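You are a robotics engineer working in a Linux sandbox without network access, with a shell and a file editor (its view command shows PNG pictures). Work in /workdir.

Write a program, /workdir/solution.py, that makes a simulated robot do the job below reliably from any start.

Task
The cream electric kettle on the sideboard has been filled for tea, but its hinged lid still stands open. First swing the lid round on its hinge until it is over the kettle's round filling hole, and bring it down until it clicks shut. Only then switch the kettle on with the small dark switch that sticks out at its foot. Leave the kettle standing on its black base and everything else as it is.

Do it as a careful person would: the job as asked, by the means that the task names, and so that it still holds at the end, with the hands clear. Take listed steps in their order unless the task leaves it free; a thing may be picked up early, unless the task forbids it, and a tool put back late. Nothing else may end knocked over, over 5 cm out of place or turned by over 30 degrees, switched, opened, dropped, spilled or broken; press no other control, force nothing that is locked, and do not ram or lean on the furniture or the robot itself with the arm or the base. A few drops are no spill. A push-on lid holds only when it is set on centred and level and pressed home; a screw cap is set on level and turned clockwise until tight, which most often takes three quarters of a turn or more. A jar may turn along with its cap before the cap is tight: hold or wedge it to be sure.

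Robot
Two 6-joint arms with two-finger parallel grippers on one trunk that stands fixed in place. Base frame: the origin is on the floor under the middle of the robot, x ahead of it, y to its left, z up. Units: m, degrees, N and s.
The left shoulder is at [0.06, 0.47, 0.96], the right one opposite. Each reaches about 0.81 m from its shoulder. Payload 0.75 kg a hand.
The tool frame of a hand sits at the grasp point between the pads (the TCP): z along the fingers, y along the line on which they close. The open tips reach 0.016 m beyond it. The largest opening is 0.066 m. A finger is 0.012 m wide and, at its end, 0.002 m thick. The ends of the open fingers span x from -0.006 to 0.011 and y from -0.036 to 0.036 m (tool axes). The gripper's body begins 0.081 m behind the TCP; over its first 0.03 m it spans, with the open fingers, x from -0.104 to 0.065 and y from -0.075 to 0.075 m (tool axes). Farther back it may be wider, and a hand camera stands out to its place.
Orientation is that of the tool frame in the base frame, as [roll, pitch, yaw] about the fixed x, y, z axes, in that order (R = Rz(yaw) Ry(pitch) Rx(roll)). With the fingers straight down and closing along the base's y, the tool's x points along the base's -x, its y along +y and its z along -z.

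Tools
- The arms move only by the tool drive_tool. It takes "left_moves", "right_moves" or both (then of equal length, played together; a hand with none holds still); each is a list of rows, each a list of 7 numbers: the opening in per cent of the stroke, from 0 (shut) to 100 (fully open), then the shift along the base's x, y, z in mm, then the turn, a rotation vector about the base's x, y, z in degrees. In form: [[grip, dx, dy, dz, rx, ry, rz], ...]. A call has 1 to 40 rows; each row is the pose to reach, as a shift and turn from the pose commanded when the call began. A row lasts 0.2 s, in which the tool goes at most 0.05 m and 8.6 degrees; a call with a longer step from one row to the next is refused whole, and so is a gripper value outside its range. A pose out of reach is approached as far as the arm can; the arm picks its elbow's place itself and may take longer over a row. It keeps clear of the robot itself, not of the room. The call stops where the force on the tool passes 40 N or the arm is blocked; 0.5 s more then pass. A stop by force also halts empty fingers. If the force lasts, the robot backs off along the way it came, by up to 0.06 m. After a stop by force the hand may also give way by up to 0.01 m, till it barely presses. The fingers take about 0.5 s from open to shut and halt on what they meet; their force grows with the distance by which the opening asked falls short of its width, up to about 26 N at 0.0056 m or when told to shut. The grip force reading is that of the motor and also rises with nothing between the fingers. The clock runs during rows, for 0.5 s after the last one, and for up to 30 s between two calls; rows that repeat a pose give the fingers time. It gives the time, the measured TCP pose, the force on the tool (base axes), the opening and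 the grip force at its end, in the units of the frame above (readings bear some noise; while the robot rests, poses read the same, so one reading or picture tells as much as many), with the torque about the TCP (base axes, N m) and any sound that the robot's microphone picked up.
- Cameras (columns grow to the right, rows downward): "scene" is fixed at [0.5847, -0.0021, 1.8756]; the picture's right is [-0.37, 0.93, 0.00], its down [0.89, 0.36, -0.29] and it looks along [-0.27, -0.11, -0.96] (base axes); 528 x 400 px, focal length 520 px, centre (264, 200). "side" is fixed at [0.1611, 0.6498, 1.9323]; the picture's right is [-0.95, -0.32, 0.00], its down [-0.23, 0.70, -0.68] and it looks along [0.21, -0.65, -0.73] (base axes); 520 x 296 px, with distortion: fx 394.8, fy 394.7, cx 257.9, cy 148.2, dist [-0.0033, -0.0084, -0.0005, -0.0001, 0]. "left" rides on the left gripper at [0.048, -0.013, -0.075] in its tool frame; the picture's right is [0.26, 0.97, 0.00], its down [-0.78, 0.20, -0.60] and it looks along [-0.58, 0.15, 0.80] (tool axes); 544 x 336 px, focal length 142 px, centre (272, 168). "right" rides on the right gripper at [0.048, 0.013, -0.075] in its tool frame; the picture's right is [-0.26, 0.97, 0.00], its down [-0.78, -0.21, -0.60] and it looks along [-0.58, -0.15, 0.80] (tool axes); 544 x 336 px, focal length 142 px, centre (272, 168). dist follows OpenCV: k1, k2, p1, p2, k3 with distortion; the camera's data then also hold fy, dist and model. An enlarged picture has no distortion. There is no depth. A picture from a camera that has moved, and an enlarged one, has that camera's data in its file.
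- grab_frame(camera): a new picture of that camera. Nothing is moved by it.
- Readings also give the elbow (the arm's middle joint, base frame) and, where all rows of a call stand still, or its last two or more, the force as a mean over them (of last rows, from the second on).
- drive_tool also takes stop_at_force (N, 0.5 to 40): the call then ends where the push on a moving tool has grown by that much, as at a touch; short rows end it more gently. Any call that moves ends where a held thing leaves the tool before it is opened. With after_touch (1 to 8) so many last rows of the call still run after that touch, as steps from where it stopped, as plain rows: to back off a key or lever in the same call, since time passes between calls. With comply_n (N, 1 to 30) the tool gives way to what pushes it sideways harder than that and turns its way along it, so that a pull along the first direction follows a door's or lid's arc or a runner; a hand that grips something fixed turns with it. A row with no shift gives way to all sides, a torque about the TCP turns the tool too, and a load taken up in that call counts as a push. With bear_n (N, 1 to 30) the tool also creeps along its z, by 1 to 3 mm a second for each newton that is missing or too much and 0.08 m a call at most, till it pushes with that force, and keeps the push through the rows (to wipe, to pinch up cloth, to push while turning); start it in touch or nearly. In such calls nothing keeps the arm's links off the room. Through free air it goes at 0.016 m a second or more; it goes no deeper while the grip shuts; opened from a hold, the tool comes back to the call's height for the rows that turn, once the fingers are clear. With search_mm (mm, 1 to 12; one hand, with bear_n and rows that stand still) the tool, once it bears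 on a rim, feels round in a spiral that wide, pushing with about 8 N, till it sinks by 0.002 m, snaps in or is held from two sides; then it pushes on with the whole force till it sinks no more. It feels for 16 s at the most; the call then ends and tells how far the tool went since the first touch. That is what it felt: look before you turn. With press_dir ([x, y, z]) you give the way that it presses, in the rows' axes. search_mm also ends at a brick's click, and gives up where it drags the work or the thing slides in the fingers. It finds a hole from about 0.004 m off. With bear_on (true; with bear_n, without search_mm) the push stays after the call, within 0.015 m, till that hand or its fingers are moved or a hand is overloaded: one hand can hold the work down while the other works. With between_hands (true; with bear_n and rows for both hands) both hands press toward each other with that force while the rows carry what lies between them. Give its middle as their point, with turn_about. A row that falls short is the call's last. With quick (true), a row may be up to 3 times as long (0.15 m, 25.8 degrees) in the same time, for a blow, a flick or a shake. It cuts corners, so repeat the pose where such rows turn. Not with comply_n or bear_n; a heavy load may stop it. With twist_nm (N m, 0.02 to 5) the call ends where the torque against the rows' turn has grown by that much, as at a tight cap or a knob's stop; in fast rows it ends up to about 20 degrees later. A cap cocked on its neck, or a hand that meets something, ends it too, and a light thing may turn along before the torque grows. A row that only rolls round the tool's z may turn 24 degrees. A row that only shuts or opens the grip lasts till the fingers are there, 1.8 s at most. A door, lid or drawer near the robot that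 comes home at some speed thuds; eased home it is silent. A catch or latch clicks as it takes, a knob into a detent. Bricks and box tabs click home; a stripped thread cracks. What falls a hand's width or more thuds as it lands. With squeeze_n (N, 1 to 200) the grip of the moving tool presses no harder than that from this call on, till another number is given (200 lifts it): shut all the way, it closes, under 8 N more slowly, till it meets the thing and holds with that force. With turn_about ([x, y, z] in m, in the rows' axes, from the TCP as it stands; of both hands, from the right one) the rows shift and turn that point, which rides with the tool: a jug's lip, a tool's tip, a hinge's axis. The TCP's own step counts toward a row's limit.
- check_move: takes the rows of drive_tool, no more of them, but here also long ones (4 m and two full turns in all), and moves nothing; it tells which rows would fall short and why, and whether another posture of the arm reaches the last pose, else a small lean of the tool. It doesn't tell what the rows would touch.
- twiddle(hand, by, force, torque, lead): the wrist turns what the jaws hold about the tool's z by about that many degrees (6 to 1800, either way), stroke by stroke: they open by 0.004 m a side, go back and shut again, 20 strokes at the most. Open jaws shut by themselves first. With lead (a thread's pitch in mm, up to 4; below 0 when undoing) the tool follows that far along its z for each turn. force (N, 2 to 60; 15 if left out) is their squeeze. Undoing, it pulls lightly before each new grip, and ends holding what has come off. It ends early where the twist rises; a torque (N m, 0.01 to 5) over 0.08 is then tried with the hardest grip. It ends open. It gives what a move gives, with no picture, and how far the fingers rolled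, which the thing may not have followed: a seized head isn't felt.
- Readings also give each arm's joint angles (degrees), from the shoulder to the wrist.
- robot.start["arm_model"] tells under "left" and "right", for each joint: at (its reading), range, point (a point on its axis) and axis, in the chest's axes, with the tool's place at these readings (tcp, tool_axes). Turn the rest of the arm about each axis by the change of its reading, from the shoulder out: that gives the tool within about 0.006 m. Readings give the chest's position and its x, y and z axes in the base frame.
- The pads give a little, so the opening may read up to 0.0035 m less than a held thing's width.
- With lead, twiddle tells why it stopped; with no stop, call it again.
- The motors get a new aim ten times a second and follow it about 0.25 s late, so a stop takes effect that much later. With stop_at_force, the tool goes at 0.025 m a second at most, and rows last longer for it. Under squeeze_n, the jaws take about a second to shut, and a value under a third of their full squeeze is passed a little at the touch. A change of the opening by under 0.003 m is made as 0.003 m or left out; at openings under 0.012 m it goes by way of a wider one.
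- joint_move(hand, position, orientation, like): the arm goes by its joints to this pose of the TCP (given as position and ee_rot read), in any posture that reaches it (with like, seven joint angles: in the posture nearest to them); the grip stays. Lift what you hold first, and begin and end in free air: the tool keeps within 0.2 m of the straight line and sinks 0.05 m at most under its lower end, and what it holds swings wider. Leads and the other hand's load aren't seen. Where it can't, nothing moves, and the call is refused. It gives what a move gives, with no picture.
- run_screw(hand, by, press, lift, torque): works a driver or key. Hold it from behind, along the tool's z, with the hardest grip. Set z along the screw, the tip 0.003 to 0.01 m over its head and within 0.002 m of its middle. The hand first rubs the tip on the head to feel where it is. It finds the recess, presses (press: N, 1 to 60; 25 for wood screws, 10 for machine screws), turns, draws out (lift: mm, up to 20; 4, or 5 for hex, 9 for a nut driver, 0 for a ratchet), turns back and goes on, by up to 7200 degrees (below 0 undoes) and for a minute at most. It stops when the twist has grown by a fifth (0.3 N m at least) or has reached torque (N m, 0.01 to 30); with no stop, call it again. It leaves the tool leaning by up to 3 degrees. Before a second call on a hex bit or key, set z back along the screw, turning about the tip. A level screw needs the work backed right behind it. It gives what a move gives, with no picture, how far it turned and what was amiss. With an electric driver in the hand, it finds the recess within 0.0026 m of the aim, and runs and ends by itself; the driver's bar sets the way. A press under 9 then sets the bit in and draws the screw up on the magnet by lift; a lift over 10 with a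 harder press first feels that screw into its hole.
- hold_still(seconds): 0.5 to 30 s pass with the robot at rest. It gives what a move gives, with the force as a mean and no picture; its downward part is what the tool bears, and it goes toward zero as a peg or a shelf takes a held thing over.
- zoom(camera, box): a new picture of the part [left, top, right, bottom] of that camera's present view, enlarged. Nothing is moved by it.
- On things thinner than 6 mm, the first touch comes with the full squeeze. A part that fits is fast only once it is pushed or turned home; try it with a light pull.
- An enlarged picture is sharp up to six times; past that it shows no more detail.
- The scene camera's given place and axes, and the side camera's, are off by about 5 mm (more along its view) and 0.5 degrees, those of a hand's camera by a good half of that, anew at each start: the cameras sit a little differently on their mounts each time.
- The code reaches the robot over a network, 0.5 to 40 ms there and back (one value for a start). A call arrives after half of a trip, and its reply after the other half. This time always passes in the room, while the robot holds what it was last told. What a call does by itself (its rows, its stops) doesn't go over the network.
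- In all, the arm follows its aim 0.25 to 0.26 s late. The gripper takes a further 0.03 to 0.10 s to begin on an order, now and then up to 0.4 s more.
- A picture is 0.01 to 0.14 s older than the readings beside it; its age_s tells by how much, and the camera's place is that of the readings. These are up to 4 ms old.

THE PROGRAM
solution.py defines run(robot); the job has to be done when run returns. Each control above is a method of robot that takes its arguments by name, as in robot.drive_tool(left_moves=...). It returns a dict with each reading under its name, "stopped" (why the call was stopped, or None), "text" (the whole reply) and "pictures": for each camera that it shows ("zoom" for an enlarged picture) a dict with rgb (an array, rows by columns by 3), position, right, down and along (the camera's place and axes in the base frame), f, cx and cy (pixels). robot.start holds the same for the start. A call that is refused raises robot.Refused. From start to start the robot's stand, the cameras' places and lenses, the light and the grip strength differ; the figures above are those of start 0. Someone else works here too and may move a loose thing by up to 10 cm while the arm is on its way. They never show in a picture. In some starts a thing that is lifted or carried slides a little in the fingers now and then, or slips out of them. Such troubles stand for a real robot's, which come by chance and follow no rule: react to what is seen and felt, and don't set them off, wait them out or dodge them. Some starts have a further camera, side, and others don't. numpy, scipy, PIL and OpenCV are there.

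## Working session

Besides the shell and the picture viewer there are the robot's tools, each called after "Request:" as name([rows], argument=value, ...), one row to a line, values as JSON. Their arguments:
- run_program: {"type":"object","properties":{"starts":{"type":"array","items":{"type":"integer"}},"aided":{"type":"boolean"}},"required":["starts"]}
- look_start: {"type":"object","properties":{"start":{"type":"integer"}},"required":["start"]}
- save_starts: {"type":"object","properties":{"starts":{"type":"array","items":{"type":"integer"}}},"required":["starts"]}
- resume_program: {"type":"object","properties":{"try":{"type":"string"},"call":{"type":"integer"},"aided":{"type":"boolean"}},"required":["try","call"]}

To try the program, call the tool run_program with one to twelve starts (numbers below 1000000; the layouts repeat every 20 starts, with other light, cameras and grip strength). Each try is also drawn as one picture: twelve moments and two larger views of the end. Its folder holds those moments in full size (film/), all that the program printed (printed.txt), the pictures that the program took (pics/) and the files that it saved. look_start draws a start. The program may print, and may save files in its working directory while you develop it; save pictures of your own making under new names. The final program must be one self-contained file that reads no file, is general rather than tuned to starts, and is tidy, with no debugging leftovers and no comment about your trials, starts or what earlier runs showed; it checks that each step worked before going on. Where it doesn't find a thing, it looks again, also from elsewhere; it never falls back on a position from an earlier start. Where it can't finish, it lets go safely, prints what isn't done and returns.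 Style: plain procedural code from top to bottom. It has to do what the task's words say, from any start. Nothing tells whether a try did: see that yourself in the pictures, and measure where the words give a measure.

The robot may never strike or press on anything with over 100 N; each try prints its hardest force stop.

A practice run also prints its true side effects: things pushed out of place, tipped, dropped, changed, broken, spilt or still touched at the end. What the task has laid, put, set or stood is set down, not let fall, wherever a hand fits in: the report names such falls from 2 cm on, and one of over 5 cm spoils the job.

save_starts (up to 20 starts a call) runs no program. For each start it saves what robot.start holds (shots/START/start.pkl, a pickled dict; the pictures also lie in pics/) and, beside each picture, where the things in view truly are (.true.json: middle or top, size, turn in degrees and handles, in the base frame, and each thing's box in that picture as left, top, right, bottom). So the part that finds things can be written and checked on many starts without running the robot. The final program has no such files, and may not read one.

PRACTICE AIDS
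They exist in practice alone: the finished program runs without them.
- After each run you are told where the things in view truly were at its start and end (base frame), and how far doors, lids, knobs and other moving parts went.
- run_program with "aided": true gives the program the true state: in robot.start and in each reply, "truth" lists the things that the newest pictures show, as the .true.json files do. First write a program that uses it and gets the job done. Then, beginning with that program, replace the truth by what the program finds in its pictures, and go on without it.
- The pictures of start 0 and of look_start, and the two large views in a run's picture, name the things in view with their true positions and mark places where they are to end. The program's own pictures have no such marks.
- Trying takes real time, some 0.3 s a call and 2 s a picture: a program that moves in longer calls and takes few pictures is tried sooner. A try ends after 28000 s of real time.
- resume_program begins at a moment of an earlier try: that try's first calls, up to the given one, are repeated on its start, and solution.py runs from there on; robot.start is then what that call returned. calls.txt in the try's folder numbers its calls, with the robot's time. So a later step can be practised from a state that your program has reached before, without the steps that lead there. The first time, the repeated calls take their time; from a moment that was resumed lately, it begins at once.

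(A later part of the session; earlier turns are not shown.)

View /workdir/runs/015_start1011/film.png

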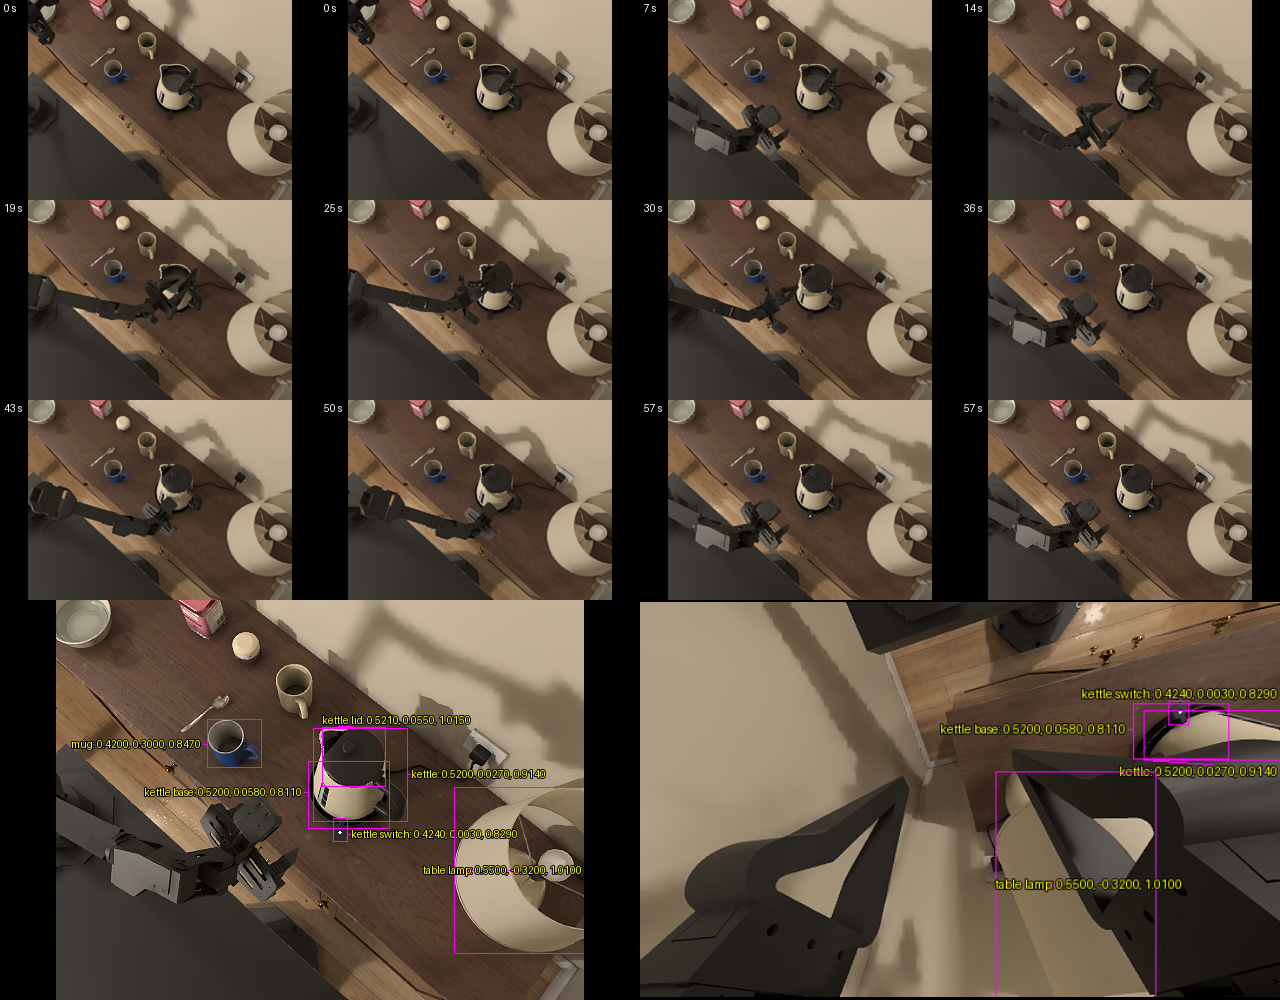

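```bash
cd /workdir && ls runs/015_start1011 && cut -c1-220 runs/015_start1011/calls.txt; echo; cut -c1-120 runs/015_start1010/calls.txt; for d in runs/015_*; do echo $d $(grep -c -i click $d/calls.txt) $(cat $d/printed.txt); done
```

```text
calls.txt
film
film.png
pics
printed.txt
solution.py
1 0.0 s grab_frame
2 2.3 s zoom
3 6.7 s drive_tool
4 6.7 s zoom
5 10.6 s drive_tool
6 13.7 s drive_tool
7 15.2 s drive_tool
8 15.2 s zoom
9 17.9 s drive_tool
10 19.4 s drive_tool
11 20.7 s drive_tool
12 22.1 s drive_tool
13 23.4 s drive_tool
14 24.7 s drive_tool
15 26.9 s drive_tool
16 30.2 s drive_tool
17 32.2 s drive_tool
18 35.5 s drive_tool
19 35.5 s zoom
20 39.3 s drive_tool
21 39.3 s zoom
22 42.5 s drive_tool
23 42.5 s zoom
24 44.4 s drive_tool
25 44.4 s zoom
26 46.9 s drive_tool
27 50.0 s drive_tool
28 52.0 s drive_tool
29 53.7 s drive_tool
30 53.7 s zoom
31 56.6 s drive_tool
32 56.6 s zoom

1 0.0 s grab_frame
2 1.9 s zoom
3 4.0 s drive_tool
4 4.1 s zoom
5 8.2 s drive_tool
6 11.1 s drive_tool
7 12.7 s drive_tool
8 12.7 s zoom
9 15.3 s drive_tool
10 16.8 s drive_tool
11 17.9 s drive_tool
12 19.3 s drive_tool
13 20.7 s drive_tool
14 22.2 s drive_tool
15 24.4 s drive_tool
16 27.7 s drive_tool
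17 29.6 s drive_tool
18 33.0 s drive_tool
19 33.0 s zoom
20 36.6 s drive_tool
21 36.7 s zoom
22 39.9 s drive_tool
23 39.9 s zoom
24 41.8 s drive_tool
25 41.8 s zoom
26 46.4 s drive_tool
27 48.1 s drive_tool
28 49.9 s drive_tool
29 50.0 s zoom
30 52.8 s drive_tool
31 52.8 s zoom
runs/015_start1000 0 The lid is shut and the kettle is on.
runs/015_start1001 0 The lid is shut and the kettle is on.
runs/015_start1002 0 The lid is shut and the kettle is on.
runs/015_start1003 0 The lid is shut and the kettle is on.
runs/015_start1004 0 The lid is shut and the kettle is on.
runs/015_start1005 0 The lid is shut and the kettle is on.
runs/015_start1006 0 The lid is shut and the kettle is on.
runs/015_start1007 0 The lid is shut and the kettle is on.
runs/015_start1008 0 The lid is shut and the kettle is on.
runs/015_start1009 0 The lid is shut and the kettle is on.
runs/015_start1010 0 The lid is shut and the kettle is on.
runs/015_start1011 0 The lid is shut and the kettle is on.
```

Request:
run_program(starts=[1012,1013,1014,1015,1016,1017,1018,1019,48271,230558,617093,904736], aided=false)

```text
start 1012: the program ran to its end; ended at 53 s after 31 calls; force stops 0; side effects: none; picture: runs/016_start1012/film.png
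truly, at the start (base frame, m): kettle lid middle [0.521, 0.055, 1.072], turned to 82.0 degrees (shut 0.0, open 82.0); kettle switch middle [0.423, 0.053, 0.838], turned to 0.0 degrees (shut 0.0, open 14.0); table lamp switch middle [0.466, -0.27, 0.892], slid to -0.0 (shut 0.0, open 0.002); mug middle [0.42, 0.35, 0.847], turned -70.0 degrees; kettle middle [0.52, 0.077, 0.914], turned -90.0 degrees; table lamp middle [0.55, -0.27, 1.01], turned -90.0 degrees
truly, at the end (base frame, m): kettle lid middle [0.521, 0.105, 1.015], turned to -0.0 degrees (shut 0.0, open 82.0); kettle switch middle [0.424, 0.053, 0.829], turned to 14.0 degrees (shut 0.0, open 14.0); kettle middle [0.52, 0.077, 0.914], turned -90.0 degrees; table lamp switch middle [0.466, -0.27, 0.892], slid to -0.0 (shut 0.0, open 0.002); kettle base middle [0.52, 0.108, 0.811], turned -90.0 degrees; table lamp middle [0.55, -0.27, 1.01], turned -90.0 degrees; mug middle [0.42, 0.35, 0.847], turned -70.0 degrees
truly, parts that move: kettle lid turns from 0 (shut) to 82 (open) degrees: 82 at the start, -0 to 82 on the way, -0 at the end; kettle switch turns from 0 (shut) to 14 (open) degrees: 0 at the start, 0 to 14 on the way, 14 at the end; table lamp switch slides from 0 (shut) to 2 (open) mm: -0 at the start, -0 to -0 on the way, -0 at the end; top sideboard drawer slides from 0 (shut) to 308 (open) mm: 0 at the start, 0 to 0 on the way, 0 at the end
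The lid is shut and the kettle is on.

start 1013: the program ran to its end; ended at 52 s after 31 calls; force stops 0; side effects: none; picture: runs/016_start1013/film.png
truly, at the start (base frame, m): kettle lid middle [0.571, 0.055, 1.072], turned to 82.0 degrees (shut 0.0, open 82.0); kettle switch middle [0.473, 0.053, 0.838], turned to 0.0 degrees (shut 0.0, open 14.0); table lamp switch middle [0.516, -0.27, 0.892], slid to -0.0 (shut 0.0, open 0.002); kettle middle [0.57, 0.077, 0.914], turned -90.0 degrees
truly, at the end (base frame, m): kettle lid middle [0.571, 0.105, 1.015], turned to -0.0 degrees (shut 0.0, open 82.0); kettle switch middle [0.474, 0.053, 0.829], turned to 14.0 degrees (shut 0.0, open 14.0); kettle middle [0.57, 0.077, 0.914], turned -90.0 degrees; table lamp switch middle [0.516, -0.27, 0.892], slid to -0.0 (shut 0.0, open 0.002); kettle base middle [0.57, 0.108, 0.811], turned -90.0 degrees; mug middle [0.47, 0.35, 0.847], turned -70.0 degrees
truly, parts that move: kettle lid turns from 0 (shut) to 82 (open) degrees: 82 at the start, -0 to 82 on the way, -0 at the end; kettle switch turns from 0 (shut) to 14 (open) degrees: 0 at the start, 0 to 14 on the way, 14 at the end; table lamp switch slides from 0 (shut) to 2 (open) mm: -0 at the start, -0 to -0 on the way, -0 at the end; top sideboard drawer slides from 0 (shut) to 308 (open) mm: 0 at the start, 0 to 0 on the way, 0 at the end
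The lid is shut and the kettle is on.

start 1014: the program ran to its end; ended at 53 s after 31 calls; force stops 0; side effects: none; picture: runs/016_start1014/film.png
truly, at the start (base frame, m): kettle lid middle [0.571, 0.005, 1.072], turned to 82.0 degrees (shut 0.0, open 82.0); kettle switch middle [0.473, 0.003, 0.838], turned to 0.0 degrees (shut 0.0, open 14.0); table lamp switch middle [0.516, -0.32, 0.892], slid to -0.0 (shut 0.0, open 0.002); table lamp middle [0.6, -0.32, 1.01], turned -90.0 degrees
truly, at the end (base frame, m): kettle lid middle [0.571, 0.054, 1.015], turned to -0.0 degrees (shut 0.0, open 82.0); kettle switch middle [0.475, 0.003, 0.829], turned to 14.0 degrees (shut 0.0, open 14.0); kettle middle [0.57, 0.027, 0.914], turned -90.0 degrees; table lamp switch middle [0.516, -0.32, 0.892], slid to -0.0 (shut 0.0, open 0.002); kettle base middle [0.57, 0.058, 0.811], turned -90.0 degrees; table lamp middle [0.6, -0.32, 1.01], turned -90.0 degrees; mug middle [0.47, 0.3, 0.847], turned -70.0 degrees
truly, parts that move: kettle lid turns from 0 (shut) to 82 (open) degrees: 82 at the start, -0 to 82 on the way, -0 at the end; kettle switch turns from 0 (shut) to 14 (open) degrees: 0 at the start, 0 to 14 on the way, 14 at the end; table lamp switch slides from 0 (shut) to 2 (open) mm: -0 at the start, -0 to -0 on the way, -0 at the end; top sideboard drawer slides from 0 (shut) to 308 (open) mm: 0 at the start, 0 to 0 on the way, 0 at the end
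The lid is shut and the kettle is on.

start 1015: the program ran to its end; ended at 55 s after 31 calls; force stops 0; side effects: none; picture: runs/016_start1015/film.png
truly, at the start (base frame, m): kettle lid middle [0.521, 0.005, 1.072], turned to 82.0 degrees (shut 0.0, open 82.0); kettle switch middle [0.423, 0.003, 0.838], turned to 0.0 degrees (shut 0.0, open 14.0); mug middle [0.42, 0.3, 0.847], turned -70.0 degrees; teaspoon middle [0.44, 0.43, 0.807], turned -10.0 degrees; table lamp middle [0.55, -0.32, 1.01], turned -90.0 degrees; lid middle [0.62, 0.6, 0.907], turned -85.0 degrees; dial middle [0.62, 0.46, 0.848], turned to 0.0 degrees (shut 0.0, open 355.0)
truly, at the end (base frame, m): kettle lid middle [0.521, 0.054, 1.015], turned to -0.0 degrees (shut 0.0, open 82.0); kettle switch middle [0.425, 0.003, 0.829], turned to 14.0 degrees (shut 0.0, open 14.0); kettle middle [0.52, 0.026, 0.914], turned -90.0 degrees; table lamp middle [0.55, -0.32, 1.01], turned -90.0 degrees; kettle base middle [0.52, 0.058, 0.811], turned -90.0 degrees; mug middle [0.42, 0.3, 0.847], turned -70.0 degrees
truly, parts that move: kettle lid turns from 0 (shut) to 82 (open) degrees: 82 at the start, -0 to 82 on the way, -0 at the end; kettle switch turns from 0 (shut) to 14 (open) degrees: 0 at the start, 0 to 14 on the way, 14 at the end; dial turns from 0 (shut) to 355 (open) degrees: 0 at the start, 0 to 0 on the way, 0 at the end; table lamp switch slides from 0 (shut) to 2 (open) mm: -0 at the start, -0 to -0 on the way, -0 at the end; top sideboard drawer slides from 0 (shut) to 308 (open) mm: 0 at the start, 0 to 0 on the way, 0 at the end
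The lid is shut and the kettle is on.

start 1016: the program ran to its end; ended at 54 s after 31 calls; force stops 0; side effects: none; picture: runs/016_start1016/film.png
truly, at the start (base frame, m): kettle lid middle [0.571, 0.005, 1.072], turned to 82.0 degrees (shut 0.0, open 82.0); kettle switch middle [0.473, 0.003, 0.838], turned to 0.0 degrees (shut 0.0, open 14.0); mug middle [0.47, 0.3, 0.847], turned -70.0 degrees; teaspoon middle [0.49, 0.43, 0.807], turned -10.0 degrees; table lamp middle [0.6, -0.32, 1.01], turned -90.0 degrees
truly, at the end (base frame, m): kettle lid middle [0.571, 0.055, 1.015], turned to -0.0 degrees (shut 0.0, open 82.0); kettle switch middle [0.474, 0.003, 0.829], turned to 14.0 degrees (shut 0.0, open 14.0); kettle middle [0.57, 0.027, 0.914], turned -90.0 degrees; kettle base middle [0.57, 0.058, 0.811], turned -90.0 degrees; table lamp middle [0.6, -0.32, 1.01], turned -90.0 degrees; mug middle [0.47, 0.3, 0.847], turned -70.0 degrees
truly, parts that move: kettle lid turns from 0 (shut) to 82 (open) degrees: 82 at the start, -0 to 82 on the way, -0 at the end; kettle switch turns from 0 (shut) to 14 (open) degrees: 0 at the start, 0 to 14 on the way, 14 at the end; top sideboard drawer slides from 0 (shut) to 308 (open) mm: 0 at the start, 0 to 0 on the way, 0 at the end
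The lid is shut and the kettle is on.

start 1017: the program ran to its end; ended at 56 s after 31 calls; force stops 0; side effects: none; picture: runs/016_start1017/film.png
truly, at the start (base frame, m): kettle lid middle [0.521, 0.005, 1.072], turned to 82.0 degrees (shut 0.0, open 82.0); kettle switch middle [0.423, 0.003, 0.838], turned to 0.0 degrees (shut 0.0, open 14.0); mug middle [0.42, 0.3, 0.847], turned -70.0 degrees; teaspoon middle [0.44, 0.43, 0.807], turned -10.0 degrees; table lamp middle [0.55, -0.32, 1.01], turned -90.0 degrees; lid middle [0.62, 0.6, 0.907], turned -85.0 degrees; dial middle [0.62, 0.46, 0.848], turned to 0.0 degrees (shut 0.0, open 355.0)
truly, at the end (base frame, m): kettle lid middle [0.521, 0.054, 1.015], turned to -0.0 degrees (shut 0.0, open 82.0); kettle switch middle [0.425, 0.003, 0.829], turned to 14.0 degrees (shut 0.0, open 14.0); kettle middle [0.52, 0.026, 0.914], turned -90.0 degrees; table lamp middle [0.55, -0.32, 1.01], turned -90.0 degrees; kettle base middle [0.52, 0.058, 0.811], turned -90.0 degrees; mug middle [0.42, 0.3, 0.847], turned -70.0 degrees
truly, parts that move: kettle lid turns from 0 (shut) to 82 (open) degrees: 82 at the start, -0 to 82 on the way, -0 at the end; kettle switch turns from 0 (shut) to 14 (open) degrees: 0 at the start, 0 to 14 on the way, 14 at the end; dial turns from 0 (shut) to 355 (open) degrees: 0 at the start, 0 to 0 on the way, 0 at the end; table lamp switch slides from 0 (shut) to 2 (open) mm: -0 at the start, -0 to -0 on the way, -0 at the end; top sideboard drawer slides from 0 (shut) to 308 (open) mm: 0 at the start, 0 to 0 on the way, 0 at the end
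The lid is shut and the kettle is on.

start 1018: the program ran to its end; ended at 56 s after 31 calls; force stops 0; side effects: none; picture: runs/016_start1018/film.png
truly, at the start (base frame, m): kettle lid middle [0.521, 0.005, 1.072], turned to 82.0 degrees (shut 0.0, open 82.0); kettle switch middle [0.423, 0.003, 0.838], turned to 0.0 degrees (shut 0.0, open 14.0); mug middle [0.42, 0.3, 0.847], turned -70.0 degrees; teaspoon middle [0.44, 0.43, 0.807], turned -10.0 degrees; table lamp middle [0.55, -0.32, 1.01], turned -90.0 degrees; lid middle [0.62, 0.6, 0.907], turned -85.0 degrees; dial middle [0.62, 0.46, 0.848], turned to 0.0 degrees (shut 0.0, open 355.0)
truly, at the end (base frame, m): kettle lid middle [0.521, 0.054, 1.015], turned to -0.0 degrees (shut 0.0, open 82.0); kettle switch middle [0.425, 0.003, 0.829], turned to 14.0 degrees (shut 0.0, open 14.0); kettle middle [0.52, 0.026, 0.914], turned -90.0 degrees; table lamp middle [0.55, -0.32, 1.01], turned -90.0 degrees; kettle base middle [0.52, 0.058, 0.811], turned -90.0 degrees; mug middle [0.42, 0.3, 0.847], turned -70.0 degrees
truly, parts that move: kettle lid turns from 0 (shut) to 82 (open) degrees: 82 at the start, -0 to 82 on the way, -0 at the end; kettle switch turns from 0 (shut) to 14 (open) degrees: 0 at the start, 0 to 14 on the way, 14 at the end; dial turns from 0 (shut) to 355 (open) degrees: 0 at the start, 0 to 0 on the way, 0 at the end; top sideboard drawer slides from 0 (shut) to 308 (open) mm: 0 at the start, 0 to 0 on the way, 0 at the end
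The lid is shut and the kettle is on.

start 1019: the program ran to its end; ended at 55 s after 31 calls; force stops 0; side effects: none; picture: runs/016_start1019/film.png
truly, at the start (base frame, m): kettle lid middle [0.521, 0.005, 1.072], turned to 82.0 degrees (shut 0.0, open 82.0); kettle switch middle [0.423, 0.003, 0.838], turned to 0.0 degrees (shut 0.0, open 14.0); table lamp switch middle [0.466, -0.32, 0.892], slid to -0.0 (shut 0.0, open 0.002); mug middle [0.42, 0.3, 0.847], turned -70.0 degrees; teaspoon middle [0.44, 0.43, 0.807], turned -10.0 degrees; table lamp middle [0.55, -0.32, 1.01], turned -90.0 degrees; lid middle [0.62, 0.6, 0.907], turned -85.0 degrees; dial middle [0.62, 0.46, 0.848], turned to 0.0 degrees (shut 0.0, open 355.0)
truly, at the end (base frame, m): kettle lid middle [0.521, 0.054, 1.015], turned to -0.0 degrees (shut 0.0, open 82.0); kettle switch middle [0.425, 0.003, 0.829], turned to 14.0 degrees (shut 0.0, open 14.0); table lamp switch middle [0.466, -0.32, 0.892], slid to -0.0 (shut 0.0, open 0.002); kettle middle [0.52, 0.027, 0.914], turned -90.0 degrees; table lamp middle [0.55, -0.32, 1.01], turned -90.0 degrees; kettle base middle [0.52, 0.058, 0.811], turned -90.0 degrees; mug middle [0.42, 0.3, 0.847], turned -70.0 degrees
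truly, parts that move: kettle lid turns from 0 (shut) to 82 (open) degrees: 82 at the start, -0 to 82 on the way, -0 at the end; kettle switch turns from 0 (shut) to 14 (open) degrees: 0 at the start, 0 to 14 on the way, 14 at the end; table lamp switch slides from 0 (shut) to 2 (open) mm: -0 at the start, -0 to -0 on the way, -0 at the end; dial turns from 0 (shut) to 355 (open) degrees: 0 at the start, 0 to 0 on the way, 0 at the end; top sideboard drawer slides from 0 (shut) to 308 (open) mm: 0 at the start, 0 to 0 on the way, 0 at the end
The lid is shut and the kettle is on.

start 48271: the program ran to its end; ended at 55 s after 31 calls; force stops 0; side effects: none; picture: runs/016_start48271/film.png
truly, at the start (base frame, m): kettle lid middle [0.521, 0.005, 1.072], turned to 82.0 degrees (shut 0.0, open 82.0); kettle switch middle [0.423, 0.003, 0.838], turned to 0.0 degrees (shut 0.0, open 14.0); mug middle [0.42, 0.3, 0.847], turned -70.0 degrees; teaspoon middle [0.44, 0.43, 0.807], turned -10.0 degrees; table lamp middle [0.55, -0.32, 1.01], turned -90.0 degrees; lid middle [0.62, 0.6, 0.907], turned -85.0 degrees; dial middle [0.62, 0.46, 0.848], turned to 0.0 degrees (shut 0.0, open 355.0)
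truly, at the end (base frame, m): kettle lid middle [0.521, 0.054, 1.015], turned to -0.0 degrees (shut 0.0, open 82.0); kettle switch middle [0.425, 0.003, 0.829], turned to 14.0 degrees (shut 0.0, open 14.0); kettle middle [0.52, 0.026, 0.914], turned -90.0 degrees; table lamp middle [0.55, -0.32, 1.01], turned -90.0 degrees; kettle base middle [0.52, 0.058, 0.811], turned -90.0 degrees; mug middle [0.42, 0.3, 0.847], turned -70.0 degrees
truly, parts that move: kettle lid turns from 0 (shut) to 82 (open) degrees: 82 at the start, -0 to 82 on the way, -0 at the end; kettle switch turns from 0 (shut) to 14 (open) degrees: 0 at the start, 0 to 14 on the way, 14 at the end; dial turns from 0 (shut) to 355 (open) degrees: 0 at the start, 0 to 0 on the way, 0 at the end; top sideboard drawer slides from 0 (shut) to 308 (open) mm: 0 at the start, 0 to 0 on the way, 0 at the end
The lid is shut and the kettle is on.

start 230558: the program ran to its end; ended at 53 s after 31 calls; force stops 0; side effects: none; picture: runs/016_start230558/film.png
truly, at the start (base frame, m): kettle lid middle [0.521, 0.005, 1.072], turned to 82.0 degrees (shut 0.0, open 82.0); kettle switch middle [0.423, 0.003, 0.838], turned to 0.0 degrees (shut 0.0, open 14.0); table lamp switch middle [0.466, -0.32, 0.892], slid to -0.0 (shut 0.0, open 0.002); table lamp middle [0.55, -0.32, 1.01], turned -90.0 degrees; kettle middle [0.52, 0.027, 0.914], turned -90.0 degrees; mug middle [0.42, 0.3, 0.847], turned -70.0 degrees
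truly, at the end (base frame, m): kettle lid middle [0.521, 0.054, 1.015], turned to -0.0 degrees (shut 0.0, open 82.0); kettle switch middle [0.425, 0.003, 0.829], turned to 14.0 degrees (shut 0.0, open 14.0); table lamp switch middle [0.466, -0.32, 0.892], slid to -0.0 (shut 0.0, open 0.002); kettle middle [0.52, 0.026, 0.914], turned -90.0 degrees; table lamp middle [0.55, -0.32, 1.01], turned -90.0 degrees; kettle base middle [0.52, 0.058, 0.811], turned -90.0 degrees; mug middle [0.42, 0.3, 0.847], turned -70.0 degrees
truly, parts that move: kettle lid turns from 0 (shut) to 82 (open) degrees: 82 at the start, -0 to 82 on the way, -0 at the end; kettle switch turns from 0 (shut) to 14 (open) degrees: 0 at the start, 0 to 14 on the way, 14 at the end; table lamp switch slides from 0 (shut) to 2 (open) mm: -0 at the start, -0 to -0 on the way, -0 at the end; top sideboard drawer slides from 0 (shut) to 308 (open) mm: 0 at the start, 0 to 0 on the way, 0 at the end
The lid is shut and the kettle is on.

start 617093: the program ran to its end; ended at 55 s after 31 calls; force stops 0; side effects: none; picture: runs/016_start617093/film.png
truly, at the start (base frame, m): kettle lid middle [0.571, 0.055, 1.072], turned to 82.0 degrees (shut 0.0, open 82.0); kettle switch middle [0.473, 0.053, 0.838], turned to 0.0 degrees (shut 0.0, open 14.0); mug middle [0.47, 0.35, 0.847], turned -70.0 degrees; teaspoon middle [0.49, 0.48, 0.807], turned -10.0 degrees
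truly, at the end (base frame, m): kettle lid middle [0.571, 0.105, 1.015], turned to -0.0 degrees (shut 0.0, open 82.0); kettle switch middle [0.475, 0.053, 0.829], turned to 14.0 degrees (shut 0.0, open 14.0); kettle middle [0.57, 0.077, 0.914], turned -90.0 degrees; kettle base middle [0.57, 0.108, 0.811], turned -90.0 degrees; mug middle [0.47, 0.35, 0.847], turned -70.0 degrees
truly, parts that move: kettle lid turns from 0 (shut) to 82 (open) degrees: 82 at the start, -0 to 82 on the way, -0 at the end; kettle switch turns from 0 (shut) to 14 (open) degrees: 0 at the start, 0 to 14 on the way, 14 at the end; table lamp switch slides from 0 (shut) to 2 (open) mm: -0 at the start, -0 to -0 on the way, -0 at the end; top sideboard drawer slides from 0 (shut) to 308 (open) mm: 0 at the start, 0 to 0 on the way, 0 at the end
The lid is shut and the kettle is on.

start 904736: the program ran to its end; ended at 56 s after 31 calls; force stops 0; side effects: none; picture: runs/016_start904736/film.png
truly, at the start (base frame, m): kettle lid middle [0.571, 0.005, 1.072], turned to 82.0 degrees (shut 0.0, open 82.0); kettle switch middle [0.473, 0.003, 0.838], turned to 0.0 degrees (shut 0.0, open 14.0); mug middle [0.47, 0.3, 0.847], turned -70.0 degrees; teaspoon middle [0.49, 0.43, 0.807], turned -10.0 degrees; table lamp middle [0.6, -0.32, 1.01], turned -90.0 degrees
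truly, at the end (base frame, m): kettle lid middle [0.571, 0.055, 1.015], turned to -0.0 degrees (shut 0.0, open 82.0); kettle switch middle [0.474, 0.003, 0.829], turned to 14.0 degrees (shut 0.0, open 14.0); kettle middle [0.57, 0.027, 0.914], turned -90.0 degrees; kettle base middle [0.57, 0.058, 0.811], turned -90.0 degrees; table lamp middle [0.6, -0.32, 1.01], turned -90.0 degrees; mug middle [0.47, 0.3, 0.847], turned -70.0 degrees
truly, parts that move: kettle lid turns from 0 (shut) to 82 (open) degrees: 82 at the start, -0 to 82 on the way, -0 at the end; kettle switch turns from 0 (shut) to 14 (open) degrees: 0 at the start, 0 to 14 on the way, 14 at the end; table lamp switch slides from 0 (shut) to 2 (open) mm: -0 at the start, -0 to -0 on the way, -0 at the end; top sideboard drawer slides from 0 (shut) to 308 (open) mm: 0 at the start, 0 to 0 on the way, 0 at the end
The lid is shut and the kettle is on.
```

View /workdir/runs/016_start904736/film.png

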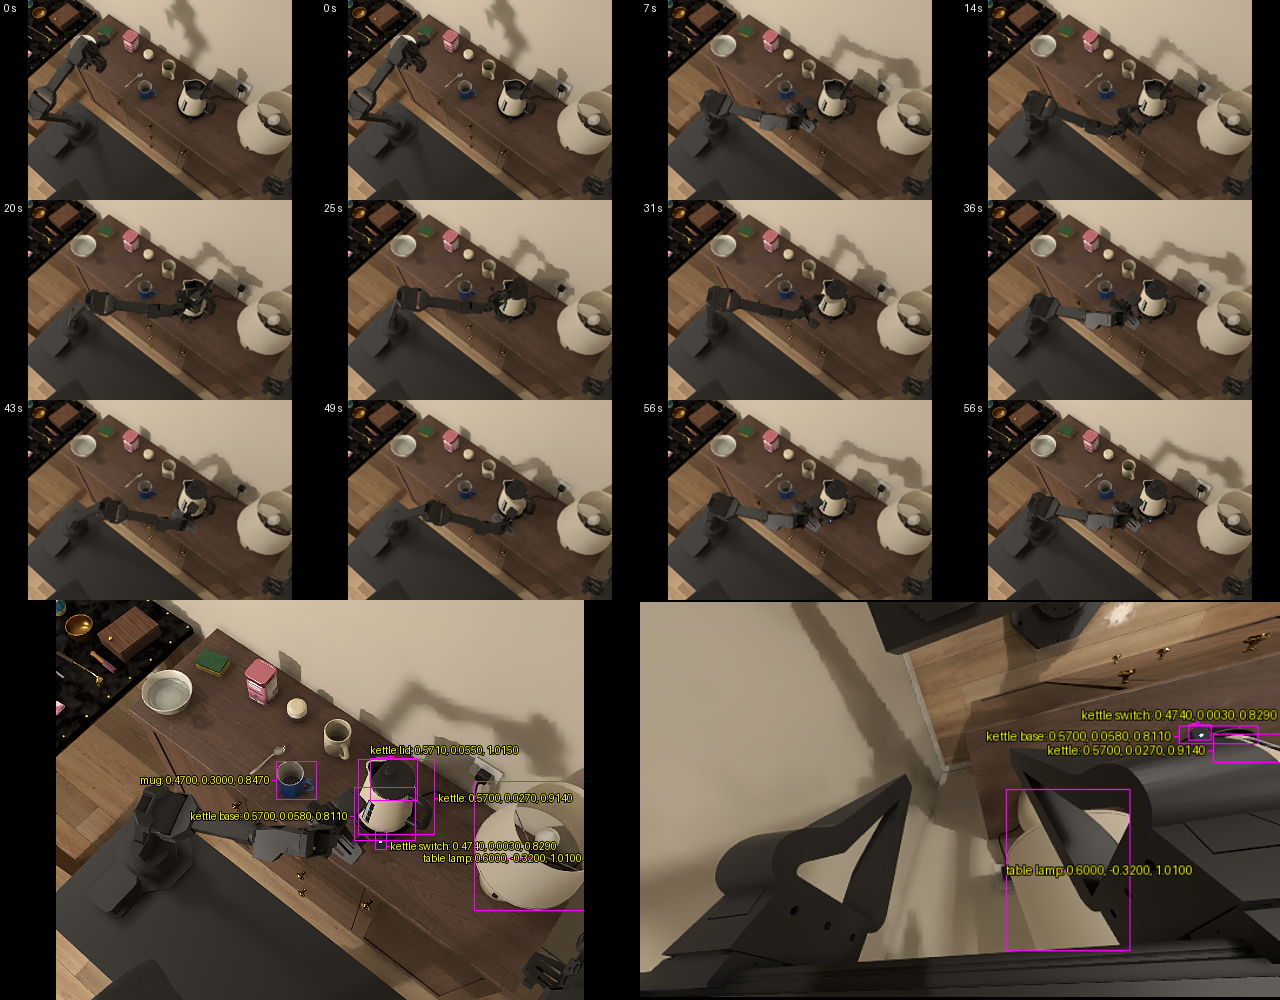

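```bash
cd /workdir && md5sum solution.py runs/015_*/solution.py runs/016_*/solution.py | cut -d' ' -f1 | sort | uniq -c; cat runs/015_*/printed.txt runs/016_*/printed.txt | sort | uniq -c
```

```text
     25 33366f9f7a8c74db7aadaf8d308d6fcd
     24 The lid is shut and the kettle is on.
```

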